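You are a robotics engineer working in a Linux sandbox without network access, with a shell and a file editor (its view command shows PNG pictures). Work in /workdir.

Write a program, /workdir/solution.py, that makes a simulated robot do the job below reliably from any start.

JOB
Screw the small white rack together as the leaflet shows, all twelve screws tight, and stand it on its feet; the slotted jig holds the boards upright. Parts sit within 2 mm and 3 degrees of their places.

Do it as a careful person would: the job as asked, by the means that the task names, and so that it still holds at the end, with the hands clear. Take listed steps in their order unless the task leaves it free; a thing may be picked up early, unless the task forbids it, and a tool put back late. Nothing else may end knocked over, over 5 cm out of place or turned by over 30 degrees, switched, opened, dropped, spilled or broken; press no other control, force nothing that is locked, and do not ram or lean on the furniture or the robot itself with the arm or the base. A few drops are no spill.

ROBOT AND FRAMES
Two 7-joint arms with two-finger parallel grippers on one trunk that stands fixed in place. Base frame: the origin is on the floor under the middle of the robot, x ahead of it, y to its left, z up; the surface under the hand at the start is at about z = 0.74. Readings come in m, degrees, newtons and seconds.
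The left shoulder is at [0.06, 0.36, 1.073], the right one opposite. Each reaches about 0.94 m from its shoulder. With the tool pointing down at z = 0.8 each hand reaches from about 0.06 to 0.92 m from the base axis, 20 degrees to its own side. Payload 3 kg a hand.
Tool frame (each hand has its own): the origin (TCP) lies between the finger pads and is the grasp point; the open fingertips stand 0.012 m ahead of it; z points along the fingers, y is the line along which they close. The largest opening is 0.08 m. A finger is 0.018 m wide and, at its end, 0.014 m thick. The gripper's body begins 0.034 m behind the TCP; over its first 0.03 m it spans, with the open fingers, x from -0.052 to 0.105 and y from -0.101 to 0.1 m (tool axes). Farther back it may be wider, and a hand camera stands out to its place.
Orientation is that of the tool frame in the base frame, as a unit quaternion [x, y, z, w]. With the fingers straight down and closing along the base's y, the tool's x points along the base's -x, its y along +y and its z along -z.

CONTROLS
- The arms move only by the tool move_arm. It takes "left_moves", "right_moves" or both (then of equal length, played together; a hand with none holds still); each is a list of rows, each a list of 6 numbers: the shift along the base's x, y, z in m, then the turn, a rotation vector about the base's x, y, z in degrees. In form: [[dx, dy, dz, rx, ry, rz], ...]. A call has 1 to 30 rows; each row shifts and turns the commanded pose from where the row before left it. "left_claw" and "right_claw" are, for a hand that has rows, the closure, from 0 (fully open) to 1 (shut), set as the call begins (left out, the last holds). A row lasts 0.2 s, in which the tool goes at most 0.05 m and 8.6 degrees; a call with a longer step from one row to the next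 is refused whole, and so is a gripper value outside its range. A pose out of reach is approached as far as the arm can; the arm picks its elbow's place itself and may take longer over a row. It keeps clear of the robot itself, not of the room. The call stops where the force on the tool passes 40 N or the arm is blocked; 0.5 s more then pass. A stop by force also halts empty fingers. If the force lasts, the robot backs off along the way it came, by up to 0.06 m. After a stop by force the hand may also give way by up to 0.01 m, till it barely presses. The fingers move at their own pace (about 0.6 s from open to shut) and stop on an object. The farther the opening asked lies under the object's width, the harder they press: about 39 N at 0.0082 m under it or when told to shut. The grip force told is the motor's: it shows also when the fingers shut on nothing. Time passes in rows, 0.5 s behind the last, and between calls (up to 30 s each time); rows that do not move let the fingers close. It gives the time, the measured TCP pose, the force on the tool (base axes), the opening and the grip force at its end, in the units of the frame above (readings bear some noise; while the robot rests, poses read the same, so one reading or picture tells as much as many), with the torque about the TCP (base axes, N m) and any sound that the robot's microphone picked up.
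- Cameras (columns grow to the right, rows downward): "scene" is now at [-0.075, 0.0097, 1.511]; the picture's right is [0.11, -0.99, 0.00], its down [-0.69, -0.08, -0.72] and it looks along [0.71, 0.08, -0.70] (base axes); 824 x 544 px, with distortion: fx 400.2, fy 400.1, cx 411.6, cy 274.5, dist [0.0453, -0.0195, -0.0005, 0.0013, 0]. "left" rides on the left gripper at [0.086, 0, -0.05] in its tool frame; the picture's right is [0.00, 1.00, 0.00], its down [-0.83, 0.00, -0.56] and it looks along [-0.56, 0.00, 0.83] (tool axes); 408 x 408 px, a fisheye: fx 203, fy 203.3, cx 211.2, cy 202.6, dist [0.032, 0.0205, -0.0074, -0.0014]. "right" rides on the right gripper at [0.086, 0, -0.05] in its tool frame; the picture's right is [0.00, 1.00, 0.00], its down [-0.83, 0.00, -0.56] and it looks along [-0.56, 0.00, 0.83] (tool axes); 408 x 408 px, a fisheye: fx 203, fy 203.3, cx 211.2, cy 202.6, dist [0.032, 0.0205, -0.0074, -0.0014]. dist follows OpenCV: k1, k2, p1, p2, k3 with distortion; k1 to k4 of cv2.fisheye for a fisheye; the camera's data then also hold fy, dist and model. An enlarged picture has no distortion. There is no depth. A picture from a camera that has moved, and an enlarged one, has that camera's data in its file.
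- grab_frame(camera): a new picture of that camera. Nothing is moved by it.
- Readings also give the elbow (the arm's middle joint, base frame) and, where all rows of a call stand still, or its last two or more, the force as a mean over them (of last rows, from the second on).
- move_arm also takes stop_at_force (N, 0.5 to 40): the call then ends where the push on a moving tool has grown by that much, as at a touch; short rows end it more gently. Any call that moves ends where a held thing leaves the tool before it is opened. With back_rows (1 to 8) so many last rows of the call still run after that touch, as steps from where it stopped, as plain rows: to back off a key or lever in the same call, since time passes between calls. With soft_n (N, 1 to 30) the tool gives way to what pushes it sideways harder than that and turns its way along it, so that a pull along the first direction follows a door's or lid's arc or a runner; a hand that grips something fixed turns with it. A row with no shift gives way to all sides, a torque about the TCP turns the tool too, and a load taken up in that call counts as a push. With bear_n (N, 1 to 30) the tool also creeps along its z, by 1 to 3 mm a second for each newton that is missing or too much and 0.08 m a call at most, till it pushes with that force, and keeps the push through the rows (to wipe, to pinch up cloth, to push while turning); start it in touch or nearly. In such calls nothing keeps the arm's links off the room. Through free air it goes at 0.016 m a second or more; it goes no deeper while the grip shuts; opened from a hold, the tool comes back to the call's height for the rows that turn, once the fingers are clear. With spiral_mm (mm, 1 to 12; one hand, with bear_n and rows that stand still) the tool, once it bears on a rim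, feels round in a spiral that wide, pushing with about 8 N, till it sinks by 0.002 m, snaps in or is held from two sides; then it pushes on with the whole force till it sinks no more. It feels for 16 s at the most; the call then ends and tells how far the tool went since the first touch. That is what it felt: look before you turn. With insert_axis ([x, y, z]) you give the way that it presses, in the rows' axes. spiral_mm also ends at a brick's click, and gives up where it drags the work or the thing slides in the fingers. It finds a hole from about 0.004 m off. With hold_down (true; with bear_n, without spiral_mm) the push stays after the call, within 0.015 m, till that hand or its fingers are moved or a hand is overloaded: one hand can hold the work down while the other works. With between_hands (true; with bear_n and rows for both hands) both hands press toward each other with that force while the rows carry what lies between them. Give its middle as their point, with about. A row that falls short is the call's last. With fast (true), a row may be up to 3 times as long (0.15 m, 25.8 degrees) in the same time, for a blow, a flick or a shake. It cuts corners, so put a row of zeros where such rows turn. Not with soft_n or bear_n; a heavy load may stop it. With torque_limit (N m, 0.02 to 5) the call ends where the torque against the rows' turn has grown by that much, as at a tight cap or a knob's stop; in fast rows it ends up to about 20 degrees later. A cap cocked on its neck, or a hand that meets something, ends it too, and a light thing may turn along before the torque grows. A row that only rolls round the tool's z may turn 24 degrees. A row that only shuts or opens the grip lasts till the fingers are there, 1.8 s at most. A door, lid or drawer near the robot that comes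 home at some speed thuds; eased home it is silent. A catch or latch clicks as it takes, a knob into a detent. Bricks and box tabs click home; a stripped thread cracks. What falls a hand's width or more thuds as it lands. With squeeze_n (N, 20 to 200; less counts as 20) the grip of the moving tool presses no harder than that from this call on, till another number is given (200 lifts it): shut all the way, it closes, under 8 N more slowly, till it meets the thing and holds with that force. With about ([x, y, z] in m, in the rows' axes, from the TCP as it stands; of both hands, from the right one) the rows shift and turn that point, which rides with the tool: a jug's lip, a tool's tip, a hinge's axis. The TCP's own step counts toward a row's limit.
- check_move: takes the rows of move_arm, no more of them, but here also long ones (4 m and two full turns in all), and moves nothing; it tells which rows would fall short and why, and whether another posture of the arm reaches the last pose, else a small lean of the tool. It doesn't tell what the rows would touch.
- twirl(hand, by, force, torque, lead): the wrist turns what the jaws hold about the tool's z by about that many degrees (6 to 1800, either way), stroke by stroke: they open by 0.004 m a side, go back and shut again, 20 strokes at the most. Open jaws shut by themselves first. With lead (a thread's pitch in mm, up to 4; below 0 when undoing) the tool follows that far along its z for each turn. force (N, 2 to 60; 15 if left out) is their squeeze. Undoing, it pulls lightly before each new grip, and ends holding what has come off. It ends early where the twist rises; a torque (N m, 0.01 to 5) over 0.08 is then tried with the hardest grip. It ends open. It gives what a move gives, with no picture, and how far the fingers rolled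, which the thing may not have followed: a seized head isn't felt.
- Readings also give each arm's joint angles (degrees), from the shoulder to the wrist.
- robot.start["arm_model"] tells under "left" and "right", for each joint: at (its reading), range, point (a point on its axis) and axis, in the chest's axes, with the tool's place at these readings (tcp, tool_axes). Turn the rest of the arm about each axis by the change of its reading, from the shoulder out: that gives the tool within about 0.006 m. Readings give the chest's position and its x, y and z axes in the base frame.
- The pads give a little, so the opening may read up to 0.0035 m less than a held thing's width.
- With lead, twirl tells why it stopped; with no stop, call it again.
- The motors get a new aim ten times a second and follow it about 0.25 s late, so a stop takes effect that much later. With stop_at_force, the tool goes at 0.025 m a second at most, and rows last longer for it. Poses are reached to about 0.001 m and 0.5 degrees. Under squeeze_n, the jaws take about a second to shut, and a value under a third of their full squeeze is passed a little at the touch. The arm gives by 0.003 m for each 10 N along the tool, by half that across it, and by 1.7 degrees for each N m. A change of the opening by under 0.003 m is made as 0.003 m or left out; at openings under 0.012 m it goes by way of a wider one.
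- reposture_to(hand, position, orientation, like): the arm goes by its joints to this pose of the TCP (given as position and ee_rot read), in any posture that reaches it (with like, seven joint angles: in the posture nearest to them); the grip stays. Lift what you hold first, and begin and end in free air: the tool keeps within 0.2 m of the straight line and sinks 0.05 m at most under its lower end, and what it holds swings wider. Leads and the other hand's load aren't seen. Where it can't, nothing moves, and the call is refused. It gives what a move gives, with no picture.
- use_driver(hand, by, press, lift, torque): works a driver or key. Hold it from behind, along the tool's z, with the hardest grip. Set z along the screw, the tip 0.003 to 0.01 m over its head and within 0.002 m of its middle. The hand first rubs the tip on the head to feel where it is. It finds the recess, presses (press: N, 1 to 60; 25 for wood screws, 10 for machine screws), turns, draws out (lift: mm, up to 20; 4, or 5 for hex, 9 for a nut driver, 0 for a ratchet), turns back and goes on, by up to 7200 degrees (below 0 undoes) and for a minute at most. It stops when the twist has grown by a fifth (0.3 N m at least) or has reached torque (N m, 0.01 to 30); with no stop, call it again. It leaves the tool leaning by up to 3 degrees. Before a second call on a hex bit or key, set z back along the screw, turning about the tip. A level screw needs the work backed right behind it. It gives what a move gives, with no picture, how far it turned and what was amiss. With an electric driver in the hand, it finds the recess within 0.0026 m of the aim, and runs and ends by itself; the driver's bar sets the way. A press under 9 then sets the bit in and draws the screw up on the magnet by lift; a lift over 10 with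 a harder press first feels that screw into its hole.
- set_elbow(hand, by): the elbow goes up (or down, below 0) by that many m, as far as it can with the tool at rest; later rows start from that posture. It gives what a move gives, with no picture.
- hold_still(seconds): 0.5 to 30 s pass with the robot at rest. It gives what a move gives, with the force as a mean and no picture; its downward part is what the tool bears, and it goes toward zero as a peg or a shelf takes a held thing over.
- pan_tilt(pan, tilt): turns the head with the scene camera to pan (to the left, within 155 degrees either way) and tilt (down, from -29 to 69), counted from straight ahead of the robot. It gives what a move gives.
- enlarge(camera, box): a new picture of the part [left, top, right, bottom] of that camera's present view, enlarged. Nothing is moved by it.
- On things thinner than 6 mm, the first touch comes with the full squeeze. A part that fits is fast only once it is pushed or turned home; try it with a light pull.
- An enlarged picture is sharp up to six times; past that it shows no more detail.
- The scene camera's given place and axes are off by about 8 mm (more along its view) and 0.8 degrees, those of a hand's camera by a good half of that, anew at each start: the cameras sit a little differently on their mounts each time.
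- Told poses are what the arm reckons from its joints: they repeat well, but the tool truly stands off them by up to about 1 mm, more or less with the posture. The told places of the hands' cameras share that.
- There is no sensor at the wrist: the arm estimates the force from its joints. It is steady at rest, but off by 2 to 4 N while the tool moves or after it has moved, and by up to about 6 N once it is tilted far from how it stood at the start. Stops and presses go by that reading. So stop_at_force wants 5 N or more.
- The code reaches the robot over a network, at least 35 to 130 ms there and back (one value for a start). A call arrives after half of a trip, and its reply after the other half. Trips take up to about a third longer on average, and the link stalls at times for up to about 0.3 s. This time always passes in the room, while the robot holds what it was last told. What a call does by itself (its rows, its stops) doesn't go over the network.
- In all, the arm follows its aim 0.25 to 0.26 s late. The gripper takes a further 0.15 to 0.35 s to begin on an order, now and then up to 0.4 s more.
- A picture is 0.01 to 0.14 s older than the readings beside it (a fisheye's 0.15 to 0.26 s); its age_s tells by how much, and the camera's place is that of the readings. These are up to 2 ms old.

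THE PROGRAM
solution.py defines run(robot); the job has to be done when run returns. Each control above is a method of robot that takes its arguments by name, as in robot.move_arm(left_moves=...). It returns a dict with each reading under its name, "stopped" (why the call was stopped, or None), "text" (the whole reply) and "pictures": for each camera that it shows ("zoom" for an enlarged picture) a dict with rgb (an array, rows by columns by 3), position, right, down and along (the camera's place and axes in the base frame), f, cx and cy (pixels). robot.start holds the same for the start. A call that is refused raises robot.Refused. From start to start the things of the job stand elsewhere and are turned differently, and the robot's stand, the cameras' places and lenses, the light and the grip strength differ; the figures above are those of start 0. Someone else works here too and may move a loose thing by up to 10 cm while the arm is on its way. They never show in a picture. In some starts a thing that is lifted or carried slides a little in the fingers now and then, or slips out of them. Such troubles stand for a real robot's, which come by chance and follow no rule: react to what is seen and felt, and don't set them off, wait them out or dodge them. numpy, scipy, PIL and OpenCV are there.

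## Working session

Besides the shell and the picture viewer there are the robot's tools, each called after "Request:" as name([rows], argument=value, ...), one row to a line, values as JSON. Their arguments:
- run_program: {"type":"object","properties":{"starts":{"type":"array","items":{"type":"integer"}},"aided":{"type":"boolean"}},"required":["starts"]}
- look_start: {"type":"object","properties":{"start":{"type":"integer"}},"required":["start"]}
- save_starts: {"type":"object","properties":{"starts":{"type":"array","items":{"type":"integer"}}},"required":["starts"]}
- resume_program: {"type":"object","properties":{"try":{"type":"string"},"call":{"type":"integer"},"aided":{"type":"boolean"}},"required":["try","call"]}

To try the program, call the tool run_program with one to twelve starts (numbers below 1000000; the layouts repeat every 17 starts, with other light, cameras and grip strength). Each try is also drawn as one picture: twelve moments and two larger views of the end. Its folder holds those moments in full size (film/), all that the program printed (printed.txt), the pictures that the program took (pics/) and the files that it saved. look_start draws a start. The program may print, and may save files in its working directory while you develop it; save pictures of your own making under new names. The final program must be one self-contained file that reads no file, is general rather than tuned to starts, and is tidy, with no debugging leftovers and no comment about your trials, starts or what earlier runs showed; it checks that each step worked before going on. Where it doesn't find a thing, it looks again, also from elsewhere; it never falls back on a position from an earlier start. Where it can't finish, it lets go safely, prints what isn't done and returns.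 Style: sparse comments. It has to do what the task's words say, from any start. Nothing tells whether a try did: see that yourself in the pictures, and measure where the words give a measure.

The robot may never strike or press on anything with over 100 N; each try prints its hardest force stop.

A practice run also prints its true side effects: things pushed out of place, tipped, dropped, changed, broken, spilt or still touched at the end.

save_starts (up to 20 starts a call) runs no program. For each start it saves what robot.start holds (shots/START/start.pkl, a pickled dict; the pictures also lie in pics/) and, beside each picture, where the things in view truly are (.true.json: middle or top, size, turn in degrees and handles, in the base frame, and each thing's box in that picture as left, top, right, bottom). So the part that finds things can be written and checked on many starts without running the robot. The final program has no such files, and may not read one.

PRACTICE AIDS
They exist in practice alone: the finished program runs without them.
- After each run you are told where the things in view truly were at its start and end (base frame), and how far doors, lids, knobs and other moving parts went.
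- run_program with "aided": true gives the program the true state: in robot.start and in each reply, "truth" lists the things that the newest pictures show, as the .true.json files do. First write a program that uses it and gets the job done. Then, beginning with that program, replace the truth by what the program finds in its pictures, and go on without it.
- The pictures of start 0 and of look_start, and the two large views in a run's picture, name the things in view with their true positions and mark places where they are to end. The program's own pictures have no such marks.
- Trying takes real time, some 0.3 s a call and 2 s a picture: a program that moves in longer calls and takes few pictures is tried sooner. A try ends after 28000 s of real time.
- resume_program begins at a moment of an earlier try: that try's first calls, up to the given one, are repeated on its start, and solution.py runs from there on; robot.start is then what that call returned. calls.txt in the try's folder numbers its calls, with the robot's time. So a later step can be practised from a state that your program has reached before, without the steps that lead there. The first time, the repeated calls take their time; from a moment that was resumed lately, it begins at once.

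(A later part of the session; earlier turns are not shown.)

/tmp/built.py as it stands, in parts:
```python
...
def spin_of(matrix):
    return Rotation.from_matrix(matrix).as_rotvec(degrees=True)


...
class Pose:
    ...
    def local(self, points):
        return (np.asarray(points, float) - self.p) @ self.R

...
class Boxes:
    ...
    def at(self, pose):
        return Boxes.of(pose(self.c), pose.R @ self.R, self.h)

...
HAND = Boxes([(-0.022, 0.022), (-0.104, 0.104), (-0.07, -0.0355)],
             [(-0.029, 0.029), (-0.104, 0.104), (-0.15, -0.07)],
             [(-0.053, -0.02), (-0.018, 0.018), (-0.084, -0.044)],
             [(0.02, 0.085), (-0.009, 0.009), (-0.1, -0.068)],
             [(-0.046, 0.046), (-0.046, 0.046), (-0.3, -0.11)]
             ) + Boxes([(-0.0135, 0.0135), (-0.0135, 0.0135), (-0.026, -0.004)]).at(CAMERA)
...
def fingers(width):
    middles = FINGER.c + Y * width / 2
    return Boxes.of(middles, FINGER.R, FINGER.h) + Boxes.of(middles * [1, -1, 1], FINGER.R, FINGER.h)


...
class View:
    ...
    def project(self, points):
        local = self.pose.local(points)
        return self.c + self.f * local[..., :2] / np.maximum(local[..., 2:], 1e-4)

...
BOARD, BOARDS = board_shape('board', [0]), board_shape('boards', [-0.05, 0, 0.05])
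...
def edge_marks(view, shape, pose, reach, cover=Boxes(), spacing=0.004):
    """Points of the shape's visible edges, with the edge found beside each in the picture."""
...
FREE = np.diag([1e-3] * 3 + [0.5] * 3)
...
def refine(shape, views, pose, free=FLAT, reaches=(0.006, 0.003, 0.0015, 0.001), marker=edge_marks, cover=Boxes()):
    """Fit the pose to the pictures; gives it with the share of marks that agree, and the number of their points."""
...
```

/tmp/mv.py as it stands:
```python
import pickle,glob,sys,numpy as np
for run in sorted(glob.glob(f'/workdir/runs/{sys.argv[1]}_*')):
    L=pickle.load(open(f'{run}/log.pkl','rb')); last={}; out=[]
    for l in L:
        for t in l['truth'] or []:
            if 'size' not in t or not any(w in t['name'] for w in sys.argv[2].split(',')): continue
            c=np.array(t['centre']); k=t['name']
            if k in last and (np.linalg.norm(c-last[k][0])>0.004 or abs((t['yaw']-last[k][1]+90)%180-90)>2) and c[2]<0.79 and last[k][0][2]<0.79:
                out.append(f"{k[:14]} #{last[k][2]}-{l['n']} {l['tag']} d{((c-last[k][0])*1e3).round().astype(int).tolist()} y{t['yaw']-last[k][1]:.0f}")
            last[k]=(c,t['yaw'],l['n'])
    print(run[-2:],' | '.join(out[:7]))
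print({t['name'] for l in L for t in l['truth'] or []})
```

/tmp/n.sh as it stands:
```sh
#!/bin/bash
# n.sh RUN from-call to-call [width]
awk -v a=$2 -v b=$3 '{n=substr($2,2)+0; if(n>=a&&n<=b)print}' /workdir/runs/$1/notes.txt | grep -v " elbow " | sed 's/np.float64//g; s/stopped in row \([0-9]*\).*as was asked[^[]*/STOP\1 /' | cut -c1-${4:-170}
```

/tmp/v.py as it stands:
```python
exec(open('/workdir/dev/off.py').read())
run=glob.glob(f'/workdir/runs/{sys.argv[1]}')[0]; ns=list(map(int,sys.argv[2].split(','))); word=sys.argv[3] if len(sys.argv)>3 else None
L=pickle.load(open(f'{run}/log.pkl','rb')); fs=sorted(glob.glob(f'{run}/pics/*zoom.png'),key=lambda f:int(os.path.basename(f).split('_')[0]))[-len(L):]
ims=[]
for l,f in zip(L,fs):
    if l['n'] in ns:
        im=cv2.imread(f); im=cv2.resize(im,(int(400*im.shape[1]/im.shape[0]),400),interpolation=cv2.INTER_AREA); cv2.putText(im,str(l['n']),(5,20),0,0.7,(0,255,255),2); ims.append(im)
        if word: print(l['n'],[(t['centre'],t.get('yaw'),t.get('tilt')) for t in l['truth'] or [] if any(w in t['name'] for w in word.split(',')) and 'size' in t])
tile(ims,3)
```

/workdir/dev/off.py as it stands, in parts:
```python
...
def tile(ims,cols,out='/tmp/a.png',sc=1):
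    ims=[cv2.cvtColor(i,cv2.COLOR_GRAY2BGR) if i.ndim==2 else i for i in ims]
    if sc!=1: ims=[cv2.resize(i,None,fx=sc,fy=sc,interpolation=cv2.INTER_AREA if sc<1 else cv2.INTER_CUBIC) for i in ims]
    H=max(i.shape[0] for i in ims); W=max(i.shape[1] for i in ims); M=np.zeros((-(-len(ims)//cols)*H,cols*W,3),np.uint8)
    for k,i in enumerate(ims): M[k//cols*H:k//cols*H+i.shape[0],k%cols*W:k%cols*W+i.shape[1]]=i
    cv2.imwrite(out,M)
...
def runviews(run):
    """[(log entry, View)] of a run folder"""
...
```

```bash
cd /workdir; for r in 51 64 65 63; do echo "=== $r"; awk '/STEP 4/,/STEP 7/' runs/050_start$r/notes.txt | grep -v " elbow \| pinch \| spot \| down \| width \| cost \| laid" | sed 's/np.float64//g' | cut -c1-200 | head -42; done
```

```text
=== 51
 254.2 #186 STEP 4 fetch the jig cpu 38 wall 02:45:27
 258.9 #191 edges jig 315 0.89 [0.8084 0.1026 0.7802] [0.   0.   5.18]
 272.0 #200 edges jig 80 0.21 [0.621  0.0981 0.7802] [0.   0.   2.38]
 274.1 #202 edges jig 135 0.37 [0.653  0.0999 0.7802] [0.   0.   9.13]
 274.1 #202 edges jig 57 0.16 [0.6703 0.0043 0.7802] [ 0.    0.   10.65]
 274.1 #202 edges jig 86 0.26 [0.6373 0.1981 0.7802] [0.   0.   9.04]
 276.4 #206 edges jig 325 0.9 [0.6558 0.1018 0.7802] [0.   0.   9.28]
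 286.0 #215 edges jig 201 0.53 [0.6194 0.0955 0.7802] [0.   0.   3.22]
 289.4 #216 CK 5
 289.4 #216 STEP 5 lay out the screws cpu 39 wall 02:46:06
 289.4 #216 stroke 3.1 7 [0.038 0.051 0.012]
 298.5 #218 edges holder 195 0.78 [ 0.7294 -0.1996  0.7395] [ 0.    0.   -0.09]
 298.5 #218 holes holder 2 1.0 [ 0.7299 -0.1995  0.7395] [ 0.   0.  -0.1]
 320.2 #231 raked None
 325.4 #235 edges holder 203 0.81 [ 0.7291 -0.1995  0.7395] [ 0.   0.  -0.1]
 325.4 #235 holes holder 2 1.0 [ 0.7296 -0.1994  0.7395] [ 0.    0.   -0.06]
 349.9 #262 edges holder 503 0.46 [ 0.7298 -0.1995  0.7385] [0. 0. 0.]
 349.9 #262 holes holder 12 0.92 [ 0.7296 -0.1996  0.7391] [ 0.    0.   -0.08]
 349.9 #262 screws 12 [((-0.07), (-0.067), (0.038), -180), ((-0.025), (-0.067), (0.038), -180), ((-0.081), (-0.052), (0.032), 1), ((0.038), (-0.027), (0.012), -67), ((0.012), (-0.039), (0.012), 103), 
 387.6 #281 CK 6
 387.6 #281 STEP 6 stand the boards in the jig cpu 61 wall 02:50:10
 393.2 #287 edges jig 217 0.58 [0.619  0.0955 0.7802] [0.   0.   3.33]
 396.6 #289 edges board 133 0.98 [0.7372 0.4582 0.7957] [0.   0.   3.19]
 398.3 #291 edges board 126 0.93 [0.7374 0.4586 0.7957] [0.   0.   3.14]
 411.2 #301 edges board 107 0.84 [ 0.6205 -0.0056  0.882 ] [ 134.35    3.25 -116.43]
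 411.2 #301 edges board 106 0.84 [ 0.6205 -0.0056  0.8823] [ 134.59    3.36 -116.2 ]
 411.2 #301 edges board 82 0.54 [ 0.6172 -0.0048  0.8768] [ 126.56    5.96 -127.17]
 411.2 #301 slot 0.0 -0.039988654635126644
 417.2 #308 short 32.339397073321564 [(0.006, 0.007, 8)] [-0.3  0.3  0.6] [0.09, 0.28, -0.16]
 423.4 #315 edges board 92 0.82 [ 0.6176 -0.0053  0.8833] [ 134.36    3.66 -116.99]
 423.4 #315 edges board 106 0.87 [ 0.6183 -0.0051  0.8803] [ 134.75    3.79 -116.61]
 423.4 #315 edges board 106 0.76 [ 0.6187 -0.0051  0.8779] [ 133.24    3.33 -118.03]
 423.4 #315 slot 0.0 -0.04241009359475264
 427.0 #319 short 31.91623738868177 [(0.006, 0.007, 8)] [-1.5  1.   3.3] [-0.05, 0.35, -0.22]
 432.3 #326 edges board 113 0.84 [ 0.6189 -0.0049  0.8802] [ 134.18    3.65 -117.2 ]
 432.3 #326 edges board 109 0.9 [ 0.619  -0.0049  0.8809] [ 134.67    3.79 -116.71]
 432.3 #326 edges board 115 0.84 [ 0.6189 -0.0049  0.8802] [ 134.13    3.63 -117.25]
 432.3 #326 slot 0.0 -0.04273883325214552
 438.4 #333 short 31.962764866493963 [(0.006, 0.007, 8)] [-1.7  1.6  1.7] [0.06, 0.3, -0.3]
 443.6 #340 edges board 104 0.89 [ 0.6189 -0.0049  0.8811] [ 134.17    3.6  -116.55]
 443.6 #340 edges board 102 0.87 [ 0.6189 -0.0049  0.8814] [ 134.47    3.68 -116.27]
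 443.6 #340 edges board 101 0.87 [ 0.6189 -0.0049  0.8811] [ 134.19    3.59 -116.54]
=== 64
 248.4 #192 STEP 4 fetch the jig cpu 47 wall 02:43:40
 253.7 #197 edges jig 310 0.88 [0.8479 0.022  0.78  ] [0.   0.   1.47]
 267.7 #206 edges jig 215 0.55 [0.6706 0.0053 0.78  ] [0.  0.  0.4]
 271.3 #207 CK 5
 271.3 #207 STEP 5 lay out the screws cpu 47 wall 02:44:02
 271.3 #207 stroke 9.1 7 [ 0.042 -0.027  0.012]
 291.2 #209 edges holder 201 0.81 [ 0.7785 -0.3003  0.7391] [0.   0.   0.13]
 291.2 #209 holes holder 1 1.0 [ 0.7789 -0.3002  0.7391] [0.   0.   0.01]
 312.6 #220 raked None
 317.7 #224 edges holder 210 0.84 [ 0.7785 -0.3002  0.7391] [0.   0.   0.12]
 317.7 #224 holes holder 3 1.0 [ 0.7789 -0.3     0.7391] [0.   0.   0.13]
 337.6 #247 edges holder 605 0.67 [ 0.7791 -0.2998  0.7385] [0.  0.  0.1]
 337.6 #247 holes holder 12 1.0 [ 0.7791 -0.2997  0.7391] [0.   0.   0.12]
 337.6 #247 screws 12 [((0.023), (-0.12), (0.005), 23), ((-0.047), (-0.115), (0.005), 142), ((-0.127), (-0.107), (0.005), -57), ((0.033), (-0.056), (0.012), 64), ((0.01), (-0.021), (0.012), 61), ((-0.
 380.7 #262 CK 6
 380.7 #262 STEP 6 stand the boards in the jig cpu 90 wall 02:48:03
 385.5 #267 edges jig 232 0.6 [0.672  0.0052 0.78  ] [0.  0.  0.4]
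 388.7 #269 edges board 128 0.94 [0.7909 0.362  0.7955] [ 0.    0.   -1.53]
 390.4 #271 edges board 128 0.94 [0.7909 0.3622 0.7955] [ 0.    0.   -1.62]
 403.3 #281 edges board 113 0.84 [ 0.6668 -0.0946  0.8806] [ 135.52    0.87 -118.22]
 403.3 #281 edges board 32 0.62 [ 0.6595 -0.0964  0.8811] [ 138.15   -0.6  -114.43]
 403.3 #281 edges board 87 0.55 [ 0.6672 -0.0947  0.876 ] [ 130.18   -0.51 -122.85]
 403.3 #281 slot 0.0 -0.04284170872601688
 408.1 #287 short 32.07705500890901 [(0.006, 0.007, 8)] [ 2.2  1.7 -5.3] [-0.09, -0.23, 0.13]
 413.3 #294 edges board 120 0.86 [ 0.6665 -0.0939  0.8809] [ 135.44    0.75 -117.78]
 413.3 #294 edges board 111 0.83 [ 0.6665 -0.0939  0.881 ] [ 135.58    0.75 -117.65]
 413.3 #294 edges board 72 0.49 [ 0.666  -0.0932  0.8762] [-130.97   -3.53  121.62]
 413.3 #294 slot 0.0 -0.042710370530945715
 416.9 #298 short 32.29759462981052 [(0.006, 0.007, 8)] [ 1.7  0.3 -5.9] [0.03, -0.42, 0.18]
 422.2 #305 edges board 116 0.86 [ 0.6672 -0.0943  0.8808] [ 135.61    0.84 -117.66]
 422.2 #305 edges board 116 0.88 [ 0.6672 -0.0943  0.8809] [ 135.77    0.85 -117.5 ]
 422.2 #305 edges board 68 0.43 [ 0.6666 -0.095   0.8762] [-131.2    -2.22  122.57]
 422.2 #305 slot 0.0 -0.04189321624073896
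 426.9 #311 short 32.35004203262149 [(0.006, 0.007, 8)] [ 2.7  3.7 -3.4] [0.0, -0.21, -0.12]
 432.0 #318 edges board 122 0.88 [ 0.6661 -0.0944  0.8813] [ 135.63    0.73 -117.38]
 432.0 #318 edges board 113 0.86 [ 0.6661 -0.0944  0.8814] [ 135.74    0.77 -117.28]
 432.0 #318 edges board 81 0.54 [ 0.6642 -0.0951  0.8792] [ 132.     -0.33 -120.58]
 432.0 #318 slot 0.0 -0.04255918683272371
 436.8 #324 short 32.46479463252394 [(0.006, 0.007, 8)] [ 0.2  0.7 -2.9] [-0.06, -0.06, 0.22]
 437.9 #325 the board does not go into its slot; trying again
 446.3 #332 edges jig 275 0.73 [0.684  0.0076 0.78  ] [0.   0.   0.59]
 446.3 #332 edges jig 159 0.48 [ 0.6852 -0.0914  0.78  ] [0.   0.   0.79]
=== 65
 259.1 #187 STEP 4 fetch the jig cpu 33 wall 02:43:41
 264.1 #192 edges jig 344 0.95 [0.7895 0.045  0.7803] [0.   0.   2.03]
 278.0 #202 edges jig 190 0.49 [0.6202 0.0409 0.7803] [0.   0.   1.61]
 282.0 #203 CK 5
 282.0 #203 STEP 5 lay out the screws cpu 34 wall 02:44:05
 282.0 #203 stroke 0.5 7 [0.078 0.117 0.005]
 289.2 #206 edges holder 167 0.66 [ 0.7293 -0.2515  0.7392] [ 0.    0.   -0.08]
 289.2 #206 holes holder 3 1.0 [ 0.7298 -0.2513  0.7392] [ 0.    0.   -0.07]
 311.7 #219 raked None
 318.4 #224 edges holder 203 0.81 [ 0.7295 -0.2519  0.7392] [ 0.   0.  -0.1]
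 318.4 #224 holes holder 3 1.0 [ 0.7299 -0.2517  0.7392] [ 0.    0.   -0.07]
 340.3 #248 edges holder 416 0.65 [ 0.7293 -0.2513  0.7389] [ 0.    0.   -0.02]
 340.3 #248 holes holder 12 1.0 [ 0.7298 -0.2512  0.739 ] [ 0.    0.   -0.08]
 340.3 #248 screws 12 [((-0.115), (-0.023), (0.038), -180), ((-0.014), (-0.122), (0.005), 163), ((0.021), (-0.04), (0.012), 101), ((-0.079), (-0.051), (0.032), -6), ((-0.124), (-0.05), (0.032), -7), (
 385.6 #265 CK 6
 385.6 #265 STEP 6 stand the boards in the jig cpu 53 wall 02:46:50
 390.3 #270 edges jig 216 0.55 [0.6211 0.0408 0.7803] [0.   0.   1.79]
 393.7 #272 edges board 127 0.93 [0.761  0.399  0.7958] [0.   0.   0.66]
 395.7 #274 edges board 126 0.93 [0.7612 0.3988 0.7958] [0.   0.   0.65]
 409.0 #284 edges board 121 0.91 [ 0.6186 -0.0593  0.881 ] [ 134.68    2.17 -117.69]
 409.0 #284 edges board 123 0.93 [ 0.6186 -0.0593  0.881 ] [ 134.69    2.15 -117.69]
 409.0 #284 edges board 121 0.91 [ 0.6186 -0.0593  0.881 ] [ 134.69    2.14 -117.7 ]
 409.0 #284 slot 0.0 -0.0422655172712834
 413.0 #288 short 30.44513462460696 [(0.006, 0.007, 8)] [0.3 0.8 2. ] [0.26, 0.38, -0.22]
 418.7 #295 edges board 124 0.93 [ 0.6176 -0.0594  0.8808] [ 134.75    2.04 -117.43]
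 418.7 #295 edges board 122 0.92 [ 0.6176 -0.0594  0.8808] [ 134.74    2.03 -117.44]
 418.7 #295 edges board 124 0.93 [ 0.6176 -0.0594  0.8807] [ 134.76    2.01 -117.44]
 418.7 #295 slot 0.0 -0.043089247191990004
 422.6 #299 short 30.045987092512494 [(0.006, 0.007, 8)] [-1.  -0.1  2.2] [0.36, 0.26, -0.13]
 428.5 #306 edges board 121 0.91 [ 0.6174 -0.0589  0.8815] [ 134.71    2.02 -117.44]
 428.5 #306 edges board 123 0.93 [ 0.6174 -0.0589  0.8815] [ 134.69    2.01 -117.46]
 428.5 #306 edges board 122 0.92 [ 0.6174 -0.059   0.8814] [ 134.71    1.98 -117.47]
 428.5 #306 slot 0.0 -0.0431670534251717
 433.8 #312 short 30.368509198617776 [(0.006, 0.007, 8)] [-0.5 -0.4  1.5] [0.38, 0.09, -0.24]
 439.3 #319 edges board 122 0.91 [ 0.6184 -0.0585  0.8802] [ 134.76    1.6  -117.78]
 439.3 #319 edges board 122 0.92 [ 0.6184 -0.0585  0.8802] [ 134.72    1.6  -117.83]
 439.3 #319 edges board 121 0.91 [ 0.6184 -0.0586  0.8802] [ 134.76    1.59 -117.79]
 439.3 #319 slot 0.0 -0.04266758237816465
 444.6 #325 short 29.932514842220705 [(0.006, 0.007, 8)] [-0.8 -0.8  1.8] [0.24, 0.04, -0.16]
 445.8 #326 the board does not go into its slot; trying again
 454.4 #333 edges jig 287 0.75 [0.6542 0.0417 0.7803] [0.   0.   2.06]
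 454.4 #333 edges jig 159 0.49 [ 0.6577 -0.0587  0.7803] [0.   0.   1.99]
=== 63
 237.2 #172 STEP 4 fetch the jig cpu 35 wall 02:43:23
 242.4 #177 edges jig 328 0.92 [ 0.7945 -0.0023  0.7804] [ 0.    0.   -3.48]
 256.0 #187 edges jig 350 0.96 [ 0.6201 -0.0013  0.7804] [0.   0.   3.95]
 259.9 #188 CK 5
 259.9 #188 STEP 5 lay out the screws cpu 35 wall 02:43:45
 265.9 #190 the screw has rolled; trying again
 265.9 #190 stroke 5.9 7 [0.064 0.085 0.012]
 265.9 #190 stroke 5.7 13 [0.083 0.095 0.005]
 283.8 #192 edges holder 207 0.82 [ 0.7302 -0.2992  0.7392] [ 0.    0.   -0.17]
 283.8 #192 holes holder 4 1.0 [ 0.7307 -0.2991  0.7392] [ 0.    0.   -0.17]
 303.7 #203 raked None
 318.4 #211 raked None
 324.3 #215 edges holder 214 0.85 [ 0.7305 -0.2989  0.7392] [ 0.    0.   -0.14]
 324.3 #215 holes holder 4 1.0 [ 0.7309 -0.2988  0.7392] [ 0.    0.   -0.13]
 345.8 #239 edges holder 408 0.7 [ 0.7306 -0.2992  0.7386] [ 0.    0.   -0.05]
 345.8 #239 holes holder 12 1.0 [ 0.731  -0.2992  0.7386] [ 0.    0.   -0.15]
 345.8 #239 screws 12 [((-0.115), (0.068), (0.038), -180), ((-0.07), (-0.023), (0.038), -180), ((0.034), (-0.125), (0.006), 151), ((0.07), (0.096), (0.006), 154), ((0.031), (-0.053), (0.012), 58), ((-
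 432.6 #276 CK 6
 432.6 #276 STEP 6 stand the boards in the jig cpu 72 wall 02:48:54
 436.2 #280 edges jig 318 0.84 [ 0.6201 -0.0015  0.7804] [0. 0. 4.]
 439.6 #282 edges board 127 0.93 [0.7257 0.361  0.7959] [ 0.   0.  -5.1]
 441.5 #284 edges board 128 0.94 [0.726  0.3616 0.7959] [ 0.    0.   -5.06]
 454.4 #294 edges board 118 0.76 [ 0.6225 -0.1012  0.8811] [ 133.69    4.38 -116.52]
 454.4 #294 edges board 105 0.72 [ 0.6216 -0.1011  0.8876] [ 134.28    4.51 -115.82]
 454.4 #294 edges board 84 0.58 [ 0.621  -0.1017  0.8776] [ 126.93    4.31 -123.8 ]
 454.4 #294 slot 0.6000000000000001 -0.040975964026648694
 464.2 #300 short -2.1307195308768456 [(-0.001, 0.015, 0), (0, 0.038, 0)] [ 0.5 -0.7 -0.1] [0.5, -0.2, -0.07]
 464.2 #302 edges board 108 0.94 [ 0.6268 -0.1012  0.832 ] [ 125.39    4.49 -125.26]
 464.2 #302 edges board 90 0.81 [ 0.6271 -0.1012  0.8335] [ 126.23    4.57 -124.41]
 464.2 #302 edges board 80 0.62 [ 0.6256 -0.1015  0.827 ] [ 119.66    4.33 -130.61]
 464.2 #302 edges board 24 0.68 [ 0.621  -0.1177  0.8385] [ 131.08   -7.94 -109.79]
 464.2 #302 edges board 71 0.47 [ 0.6265 -0.1019  0.825 ] [ 112.83    4.28 -136.61]
 464.2 #302 turned ((0.0006232347315861622), (0.16382712317930453))
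 473.3 #310 edges jig 293 0.96 [ 0.6197 -0.0015  0.7804] [0.   0.   3.75]
 476.8 #312 edges board 106 0.78 [0.7291 0.4113 0.7959] [ 0.    0.   -4.86]
 478.6 #314 edges board 126 0.93 [0.7301 0.4117 0.7959] [ 0.  0. -5.]
 491.7 #324 edges board 102 0.75 [ 0.6141 -0.002   0.8876] [ 133.36    4.5  -116.87]
 491.7 #324 edges board 111 0.78 [ 0.614  -0.002   0.8888] [ 133.32    4.43 -116.92]
 491.7 #324 edges board 88 0.62 [ 0.6155 -0.0019  0.8762] [ 128.5     4.63 -122.26]
 491.7 #324 slot 0.4 -0.04084020537979375
 496.5 #330 short 35.7514715570304 [(0.006, 0.007, 8)] [ 2.7 -2.7 -0.8] [0.18, -0.22, 0.01]
 502.0 #337 edges board 92 0.69 [ 0.6133 -0.0012  0.8805] [ 133.72    4.59 -116.66]
```

```bash
cd /workdir; /tmp/n.sh 050_start63 310 520 170 | grep -v "edges board" | head -50; python /tmp/mv.py 050 jig,holder,frame,board 2>&1 | cut -c1-420
```

```text
 473.3 #310 edges jig 293 0.96 [ 0.6197 -0.0015  0.7804] [0.   0.   3.75]
 491.7 #324 slot 0.4 -0.04084020537979375
 496.5 #330 short 35.7514715570304 [(0.006, 0.007, 8)] [ 2.7 -2.7 -0.8] [0.18, -0.22, 0.01]
 502.0 #337 slot -0.2 -0.04297123934943659
 506.6 #343 short 35.685806135420385 [(0.006, 0.007, 8)] [ 1.8 -1.1 -0.7] [0.49, -0.34, -0.1]
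 511.9 #350 slot 0.1 -0.03899337021528187
 518.5 #357 short 30.79299988828854 [(0.006, 0.007, 8)] [ 0.5  0.  -1.6] [0.48, -0.47, 0.12]
 523.9 #364 slot -1.3000000000000003 -0.04467040256666497
 529.5 #371 short 40.04059164398554 [(0.006, 0.007, 8)] [ 2.3 -3.4 -2.5] [0.0, -0.49, -0.13]
 530.7 #372 the board does not go into its slot; trying again
 537.9 #379 edges jig 298 0.98 [ 0.6203 -0.0013  0.7804] [0.   0.   3.81]
 546.9 #386 slot 0.30000000000000004 -0.03394302316100177
 552.5 #393 short 38.01441041490228 [(0.006, 0.007, 8)] [-0.3  0.8 -0.7] [0.46, -0.29, 0.04]
 558.3 #400 slot -4.0 -0.048367447208237574
 563.1 #406 short 33.015461506175846 [(0.006, 0.007, 8)] [ 1.  -2.2 -1.5] [0.19, -0.56, -0.08]
 568.5 #413 slot 1.7000000000000002 -0.03983619287889433
 572.7 #419 the left arm fell short by 13 mm, 2 degrees; trying again
 573.7 #420 the left arm fell short by 12 mm, 1 degrees; trying again
 581.2 #426 edges jig 220 0.68 [ 0.6198 -0.0037  0.7804] [0.   0.   3.98]
 581.2 #426 edges jig 164 0.45 [0.6129 0.0952 0.7804] [0.   0.   3.97]
 581.2 #426 edges jig 116 0.43 [ 0.6267 -0.1042  0.7804] [0.   0.   3.88]
 585.4 #430 edges jig 265 0.96 [ 0.6201 -0.0037  0.7804] [0.  0.  3.9]
 596.5 #436 slot 0.6000000000000001 -0.04310812710932217
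 600.5 #440 short 30.414186752482642 [(0.006, 0.007, 8)] [ 0.9 -1.   0.9] [0.2, -0.45, -0.18]
 605.9 #447 slot 0.0 -0.042051444896506154
 612.3 #454 short 31.494736883152406 [(0.006, 0.007, 8)] [ 0.1 -1.1  0.2] [0.13, -0.6, -0.24]
 618.0 #461 slot -0.30000000000000004 -0.04181806886869054
 624.5 #468 short 31.449653242645702 [(0.006, 0.007, 8)] [-1.1 -0.7 -2.7] [0.4, -0.59, 0.05]
 629.9 #475 slot -1.7000000000000002 -0.04172055014081824
51 small ladder f #5-5 s0 d[80, 246, 18] y264 | small ladder f #5-6 s0 d[-80, -246, -18] y-264 | small ladder f #6-6 s0 d[80, 246, 18] y264 | small ladder f #6-9 s0 d[-80, -246, -18] y-264 | small ladder f #9-9 s0 d[80, 246, 18] y264 | small ladder f #9-12 s0 d[-80, -246, -18] y-264 | small ladder f #12-12 s0 d[80, 246, 18] y264
52 small ladder f #5-5 s0 d[90, 258, 18] y86 | small ladder f #5-6 s0 d[-90, -258, -18] y-86 | small ladder f #6-6 s0 d[90, 258, 18] y86 | small ladder f #6-9 s0 d[-90, -258, -18] y-86 | small ladder f #9-9 s0 d[90, 258, 18] y86 | small ladder f #9-11 s0 d[-90, -258, -18] y-86 | small ladder f #11-11 s0 d[90, 258, 18] y86
53 small ladder f #5-5 s0 d[87, 258, 18] y84 | small ladder f #5-6 s0 d[-87, -258, -18] y-84 | small ladder f #6-6 s0 d[87, 258, 18] y84 | small ladder f #6-8 s0 d[-87, -258, -18] y-84 | small ladder f #8-8 s0 d[87, 258, 18] y84 | small ladder f #8-10 s0 d[-87, -258, -18] y-84 | small ladder f #10-10 s0 d[87, 258, 18] y84
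55 small ladder f #5-5 s0 d[95, 261, 18] y87 | small ladder f #5-6 s0 d[-95, -261, -18] y-87 | small ladder f #6-6 s0 d[95, 261, 18] y87 | small ladder f #6-8 s0 d[-95, -261, -18] y-87 | small ladder f #8-8 s0 d[95, 261, 18] y87 | small ladder f #8-10 s0 d[-95, -261, -18] y-87 | small ladder f #10-10 s0 d[95, 261, 18] y87
57 small ladder f #5-5 s0 d[109, 265, 18] y94 | small ladder f #5-6 s0 d[-109, -265, -18] y-94 | small ladder f #6-6 s0 d[109, 265, 18] y94 | small ladder f #6-9 s0 d[-109, -265, -18] y-94 | small ladder f #9-9 s0 d[109, 265, 18] y94 | small ladder f #9-11 s0 d[-109, -265, -18] y-94 | small ladder f #11-11 s0 d[109, 265, 18] y94
58 small ladder f #5-5 s0 d[154, 247, 18] y-256 | small ladder f #5-6 s0 d[-154, -247, -18] y256 | small ladder f #6-6 s0 d[154, 247, 18] y-256 | small ladder f #6-9 s0 d[-154, -247, -18] y256 | small ladder f #9-9 s0 d[154, 247, 18] y-256 | small ladder f #9-12 s0 d[-154, -247, -18] y256 | small ladder f #12-12 s0 d[154, 247, 18] y-256
59 small ladder f #5-5 s0 d[94, 241, 18] y-87 | small ladder f #5-6 s0 d[-94, -241, -18] y87 | small ladder f #6-6 s0 d[94, 241, 18] y-87 | small ladder f #6-8 s0 d[-94, -241, -18] y87 | small ladder f #8-8 s0 d[94, 241, 18] y-87 | small ladder f #8-11 s0 d[-94, -241, -18] y87 | small ladder f #11-11 s0 d[94, 241, 18] y-87
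60 small ladder f #6-6 s0 d[126, 239, 18] y-93 | small ladder f #6-7 s0 d[-126, -239, -18] y93 | small ladder f #7-7 s0 d[126, 239, 18] y-93 | small ladder f #7-10 s0 d[-126, -239, -18] y93 | small ladder f #10-10 s0 d[126, 239, 18] y-93 | small ladder f #10-12 s0 d[-126, -239, -18] y93 | small ladder f #12-12 s0 d[126, 239, 18] y-93
63 small ladder f #5-5 s0 d[111, 260, 18] y263 | small ladder f #5-6 s0 d[-111, -260, -18] y-263 | small ladder f #6-6 s0 d[111, 260, 18] y263 | small ladder f #6-8 s0 d[-111, -260, -18] y-263 | small ladder f #8-8 s0 d[111, 260, 18] y263 | small ladder f #8-10 s0 d[-111, -260, -18] y-263 | small ladder f #10-10 s0 d[111, 260, 18] y263
64 small ladder f #5-5 s0 d[93, 256, 18] y89 | small ladder f #5-6 s0 d[-93, -256, -18] y-89 | small ladder f #6-6 s0 d[93, 256, 18] y89 | small ladder f #6-9 s0 d[-93, -256, -18] y-89 | small ladder f #9-9 s0 d[93, 256, 18] y89 | small ladder f #9-11 s0 d[-93, -256, -18] y-89 | small ladder f #11-11 s0 d[93, 256, 18] y89
65 small ladder f #5-5 s0 d[81, 249, 18] y267 | small ladder f #5-6 s0 d[-81, -249, -18] y-267 | small ladder f #6-6 s0 d[81, 249, 18] y267 | small ladder f #6-8 s0 d[-81, -249, -18] y-267 | small ladder f #8-8 s0 d[81, 249, 18] y267 | small ladder f #8-10 s0 d[-81, -249, -18] y-267 | small ladder f #10-10 s0 d[81, 249, 18] y267
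66 small ladder f #5-5 s0 d[82, 247, 18] y92 | small ladder f #5-6 s0 d[-82, -247, -18] y-92 | small ladder f #6-6 s0 d[82, 247, 18] y92 | small ladder f #6-9 s0 d[-82, -247, -18] y-92 | small ladder f #9-9 s0 d[82, 247, 18] y92 | small ladder f #9-12 s0 d[-82, -247, -18] y-92 | small ladder f #12-12 s0 d[82, 247, 18] y92
{'slotted jig', 'electric cross screwdriver', 'rack leaflet', 'small ladder frame', 'desk fan', 'small shelf board', 'way bar (green end pushed in: it drives in; red: o', 'shelf board insert', 'black screw', 'screw holder', 'cross screwdriver'}
```

```bash
cd /workdir; python /tmp/v.py 050_start63 293,294,323,324,336,337 jig,board | cut -c1-400
```

```text
293 [([0.734, 0.46, 0.795], -5.0, 90), ([0.73, 0.41, 0.795], -5.0, 90), ([0.622, -0.103, 0.883], 2.0, 90), ([0.62, -0.003, 0.76], -86.0, 0)]
294 [([0.734, 0.46, 0.795], -5.0, 90), ([0.73, 0.41, 0.795], -5.0, 90), ([0.622, -0.103, 0.883], 2.0, 90), ([0.62, -0.003, 0.76], -86.0, 0)]
323 [([0.734, 0.46, 0.795], -5.0, 90), ([0.615, -0.003, 0.883], 5.0, 90), ([0.627, -0.103, 0.833], 96.0, 90), ([0.62, -0.003, 0.76], -86.0, 0), ([0.723, 0.335, 0.755], -95.0, 0)]
324 [([0.734, 0.46, 0.795], -5.0, 90), ([0.615, -0.003, 0.883], 5.0, 90), ([0.627, -0.103, 0.833], 96.0, 90), ([0.62, -0.003, 0.76], -86.0, 0), ([0.723, 0.335, 0.755], -95.0, 0)]
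336 [([0.734, 0.46, 0.795], -5.0, 90), ([0.615, -0.002, 0.875], 7.0, 90), ([0.627, -0.103, 0.833], 86.0, 90), ([0.62, -0.003, 0.76], -86.0, 0)]
337 [([0.734, 0.46, 0.795], -5.0, 90), ([0.615, -0.002, 0.875], 7.0, 90), ([0.627, -0.103, 0.833], 86.0, 90), ([0.62, -0.003, 0.76], -86.0, 0), ([0.723, 0.335, 0.755], -95.0, 0)]
```

View /tmp/a.png

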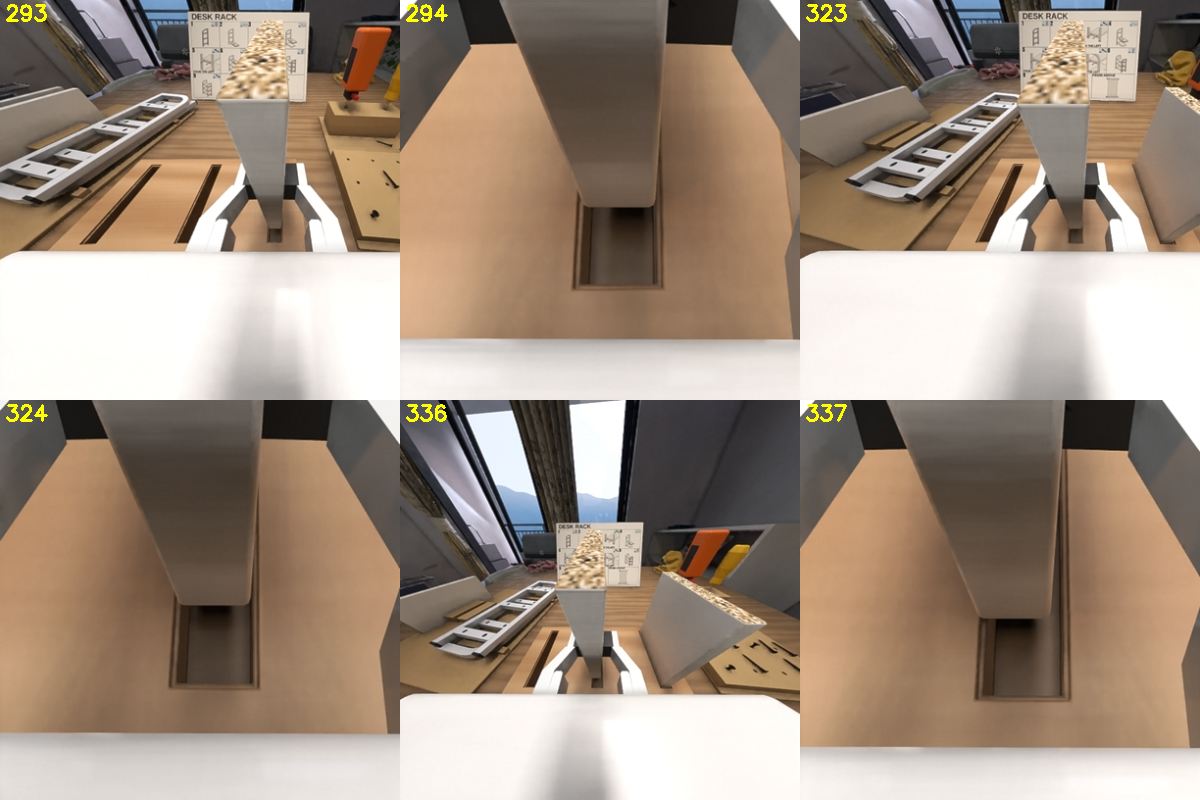

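```bash
cd /workdir; /tmp/n.sh 050_start63 324 372 170 ; cat > /tmp/b1.py <<'E'
exec(open('/workdir/dev/off.py').read())
# board-in-hand fits vs truth
for run in sorted(glob.glob('/workdir/runs/050_*')):
    try: V=runviews(run)
    except Exception as e: print(run,e); continue
    V=[(l,v) for l,v in V if l['tag']=='s6' and l['cam']=='left' and 0.008<l['width']['left']<0.016]
    notes=[x for x in open(run+'/notes.txt') if ' edges board ' in x]
    out=[]
    for (l,v),(l2,v2) in zip(V,V[1:]):
        ns=[x for x in notes if f"#{l2['n']} " in x]
        if l2['n']!=l['n']+1 or not ns: continue
        best=max(ns,key=lambda x:int(x.split()[4]))
        p=np.array(best.split('[')[1].split(']')[0].split(),float)
        T=[np.array(t['centre']) for t in l['truth']+l2['truth'] if 'shelf board'==t['name'][-11:] and 'size' in t]
        t=min(T,key=lambda c:np.linalg.norm(c-p)) if T else p*np.nan
        pr=min([q for n,q,R in l['things'] if n=='board'],key=lambda c:np.linalg.norm(c-p))
        out.append(f"#{l['n']} z{p[2]:.3f} fit{((p-t)*1e3).round().astype(int).tolist()} pri{((pr-t)*1e3).round().astype(int).tolist()}")
    print(run[-2:],' | '.join(out[:9]))
E
python /tmp/b1.py
```

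```text
 491.7 #324 edges board 102 0.75 [ 0.6141 -0.002   0.8876] [ 133.36    4.5  -116.87]
 491.7 #324 edges board 111 0.78 [ 0.614  -0.002   0.8888] [ 133.32    4.43 -116.92]
 491.7 #324 edges board 88 0.62 [ 0.6155 -0.0019  0.8762] [ 128.5     4.63 -122.26]
 491.7 #324 slot 0.4 -0.04084020537979375
 496.5 #330 short 35.7514715570304 [(0.006, 0.007, 8)] [ 2.7 -2.7 -0.8] [0.18, -0.22, 0.01]
 502.0 #337 edges board 92 0.69 [ 0.6133 -0.0012  0.8805] [ 133.72    4.59 -116.66]
 502.0 #337 edges board 89 0.64 [ 0.6131 -0.0009  0.886 ] [ 135.13    5.45 -115.73]
 502.0 #337 edges board 56 0.45 [ 0.6127 -0.0017  0.874 ] [ 127.8     4.11 -122.57]
 502.0 #337 slot -0.2 -0.04297123934943659
 506.6 #343 short 35.685806135420385 [(0.006, 0.007, 8)] [ 1.8 -1.1 -0.7] [0.49, -0.34, -0.1]
 511.9 #350 edges board 92 0.66 [ 0.6143 -0.0014  0.8807] [ 134.48    4.62 -116.06]
 511.9 #350 edges board 97 0.68 [ 0.6137 -0.0013  0.8864] [ 135.37    5.18 -115.5 ]
 511.9 #350 edges board 50 0.41 [ 0.6122 -0.0029  0.8748] [ 127.74    3.15 -122.07]
 511.9 #350 slot 0.1 -0.03899337021528187
 518.5 #357 short 30.79299988828854 [(0.006, 0.007, 8)] [ 0.5  0.  -1.6] [0.48, -0.47, 0.12]
 523.9 #364 edges board 82 0.62 [ 0.6132 -0.0018  0.8807] [ 132.3     3.51 -117.45]
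 523.9 #364 edges board 55 0.61 [ 0.6104 -0.0034  0.8849] [ 136.81    6.37 -114.33]
 523.9 #364 edges board 46 0.57 [ 0.6113 -0.003   0.8784] [ 127.32    1.75 -121.22]
 523.9 #364 slot -1.3000000000000003 -0.04467040256666497
 529.5 #371 short 40.04059164398554 [(0.006, 0.007, 8)] [ 2.3 -3.4 -2.5] [0.0, -0.49, -0.13]
 530.7 #372 the board does not go into its slot; trying again
51 #300 z0.882 fit[1, -1, 0] pri[-1, 1, -1] | #314 z0.880 fit[0, 0, 0] pri[0, 0, 0] | #325 z0.880 fit[0, -1, -1] pri[0, -1, 0] | #339 z0.881 fit[0, -1, -1] pri[0, -1, -1] | #362 z0.880 fit[0, -1, -1] pri[0, -1, 0] | #373 z0.832 fit[-1, -1, -1] pri[0, -1, -1] | #395 z0.882 fit[-1, 0, -1] pri[-2, 0, -1] | #405 z0.833 fit[-1, -1, -1] pri[-1, -1, -1] | #428 z0.881 fit[-1, -1, 0] pri[-2, 0, -1]
52 #387 z0.881 fit[1, -2, -1] pri[0, -2, -1] | #398 z0.832 fit[2, -2, -1] pri[2, -2, -1] | #420 z0.882 fit[2, -1, 0] pri[1, -1, -1] | #431 z0.832 fit[1, -2, -1] pri[1, -2, -1] | #452 z0.880 fit[2, -2, -1] pri[1, -1, -1] | #460 z0.832 fit[1, -2, -1] pri[1, -2, -1]
53 #437 z0.879 fit[2, 0, -2] pri[1, 0, 0] | #445 z0.832 fit[2, 0, -1] pri[1, 0, -1] | #468 z0.882 fit[3, 1, 0] pri[1, 1, 0] | #476 z0.832 fit[2, 1, -1] pri[2, 1, 0] | #497 z0.880 fit[1, 0, -1] pri[0, 0, 0] | #508 z0.832 fit[1, 0, -1] pri[2, 0, -1]
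55 #335 z0.880 fit[0, 0, -2] pri[0, -1, -1] | #346 z0.832 fit[0, 0, -1] pri[0, 0, -1] | #368 z0.881 fit[0, 0, -1] pri[-1, -1, -1] | #376 z0.832 fit[-1, -1, -1] pri[0, -1, -1] | #397 z0.881 fit[-1, 0, -1] pri[-1, -1, -1] | #405 z0.832 fit[0, -1, -1] pri[0, -1, -1]
57 #371 z0.881 fit[1, 1, -1] pri[0, 1, 0] | #379 z0.833 fit[1, 0, 0] pri[1, 1, -1] | #401 z0.882 fit[1, 1, 1] pri[0, 0, -1] | #409 z0.840 fit[0, 1, 7] pri[1, 1, 0] | #430 z0.882 fit[0, 2, 0] pri[-1, 2, -1] | #441 z0.834 fit[1, 1, 1] pri[1, 1, 0]
58 #308 z0.881 fit[2, -2, -1] pri[1, -1, -1] | #316 z0.832 fit[1, -2, -1] pri[1, -2, -1] | #338 z0.880 fit[1, -1, -1] pri[0, -2, 0] | #346 z0.832 fit[0, -1, -1] pri[1, -2, -1] | #367 z0.880 fit[1, -1, -2] pri[1, -3, -1] | #375 z0.832 fit[1, -2, -1] pri[1, -2, -1]
59 #455 z0.881 fit[3, -1, 0] pri[1, 0, 0] | #466 z0.833 fit[2, -1, 0] pri[2, -1, -1] | #488 z0.881 fit[3, -1, 0] pri[2, -1, 0] | #498 z0.832 fit[2, -1, -1] pri[2, -1, -1] | #520 z0.882 fit[3, 0, -1] pri[2, 1, -1] | #528 z0.832 fit[2, 0, -1] pri[3, 0, 0]
60 #294 z0.884 fit[-1, -2, 2] pri[-1, -1, -1] | #304 z0.838 fit[-1, -2, 5] pri[-1, -2, 2] | #326 z0.883 fit[0, -2, 0] pri[-1, -2, -1] | #337 z0.831 fit[-1, -2, -2] pri[-1, -2, 0] | #359 z0.882 fit[0, -2, 0] pri[-1, -3, 0] | #370 z0.833 fit[-1, -2, 0] pri[-1, -2, -1]
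63 #293 z0.881 fit[1, 2, -2] pri[-1, 2, -2] | #301 z0.832 fit[0, 2, -1] pri[0, 2, -2] | #323 z0.889 fit[-1, 1, 6] pri[-1, 1, -1] | #336 z0.880 fit[-2, 1, 5] pri[-1, 1, 6] | #349 z0.886 fit[-2, 1, 11] pri[-2, 0, 6] | #363 z0.881 fit[-2, 1, 10] pri[-1, 2, 10] | #385 z0.888 fit[-4, 0, 16] pri[-2, 1, 10] | #399 z0.880 fit[-2, 1, 14] pri[-3, 0, 15] | #412 z0.881 fit[-2, 2, 12] pri[-3, 1, 13]
64 #280 z0.881 fit[1, -2, 0] pri[0, -1, -1] | #293 z0.881 fit[0, -2, 0] pri[0, -2, 0] | #304 z0.881 fit[1, -1, 0] pri[1, -1, 0] | #317 z0.881 fit[1, -1, -1] pri[1, -2, -1] | #341 z0.881 fit[1, -2, -1] pri[1, -1, 0] | #352 z0.837 fit[1, -2, 4] pri[1, -2, -1] | #393 z0.881 fit[0, -2, 0] pri[-1, -1, 0] | #401 z0.832 fit[0, -1, -1] pri[0, -2, 0]
65 #283 z0.881 fit[2, 0, 0] pri[1, 0, -1] | #294 z0.881 fit[2, 0, 0] pri[2, -1, 0] | #305 z0.881 fit[2, -1, -1] pri[3, -2, -1] | #318 z0.880 fit[2, -1, 0] pri[2, -1, 0] | #344 z0.882 fit[2, -1, 0] pri[1, -1, 0] | #355 z0.833 fit[2, -1, 0] pri[2, 0, 0] | #377 z0.880 fit[2, 0, 0] pri[2, -1, 1] | #387 z0.833 fit[2, -1, 0] pri[3, -1, 0] | #409 z0.881 fit[2, -1, 0] pri[2, 0, 0]
66 
```

```bash
cd /workdir; cat > /tmp/b2.py <<'E'
exec(open('/workdir/dev/off.py').read())
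run='/workdir/runs/050_start63'
V={l['n']:(l,v) for l,v in runviews(run) if l['n'] in (323,324)}
l=V[323][0]; views=[V[323][1],V[324][1]]
p,R=[(q,R) for n,q,R in l['things'] if n=='board'][1]
pose=Pose(p,R); cover=(HAND+fingers(0.012)).at(views[0].tool)
ims=[]
for v in views:
    im=v.rgb[:,:,::-1].copy(); print(im.shape)
    m=edge_marks(v,BOARD,pose,0.006,cover)
    for P,px,ac,w in zip(*m):
        a=v.project(pose(P)); cv2.circle(im,tuple(int(x) for x in a),2,(0,255,0),-1); cv2.circle(im,tuple(int(x) for x in px),2,(0,0,int(255*w)),-1)
    ims.append(im)
tile(ims,2,sc=1.7)
for r in [(0.006,),(0.006,0.003),(0.006,0.003,0.0015,0.001),(0.003,0.0015,0.001)]:
    f,s,c=refine(BOARD,views,pose,FREE[[0,1,2,4,5]],r,cover=cover); print(r,pose.local(f.p)*1e3,spin_of(pose.R.T@f.R),s,c)
E
python /tmp/b2.py
```

```text
(408, 408, 3)
(408, 408, 3)
(0.006,) [-0.1421 -0.0313 -0.8082] [ 0.     -0.1266 -0.3572] 0.8235294117647058 83
(0.006, 0.003) [ 0.1065  0.0786 -0.9537] [-0.0004 -0.2185 -0.2561] 0.9552238805970149 100
(0.006, 0.003, 0.0015, 0.001) [ 0.1609  0.1159 -0.8739] [-0.0003 -0.1415 -0.2254] 0.8208955223880597 89
(0.003, 0.0015, 0.001) [ 0.1699  0.1176 -0.8708] [ 0.     -0.1372 -0.2332] 0.8134328358208955 88
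```

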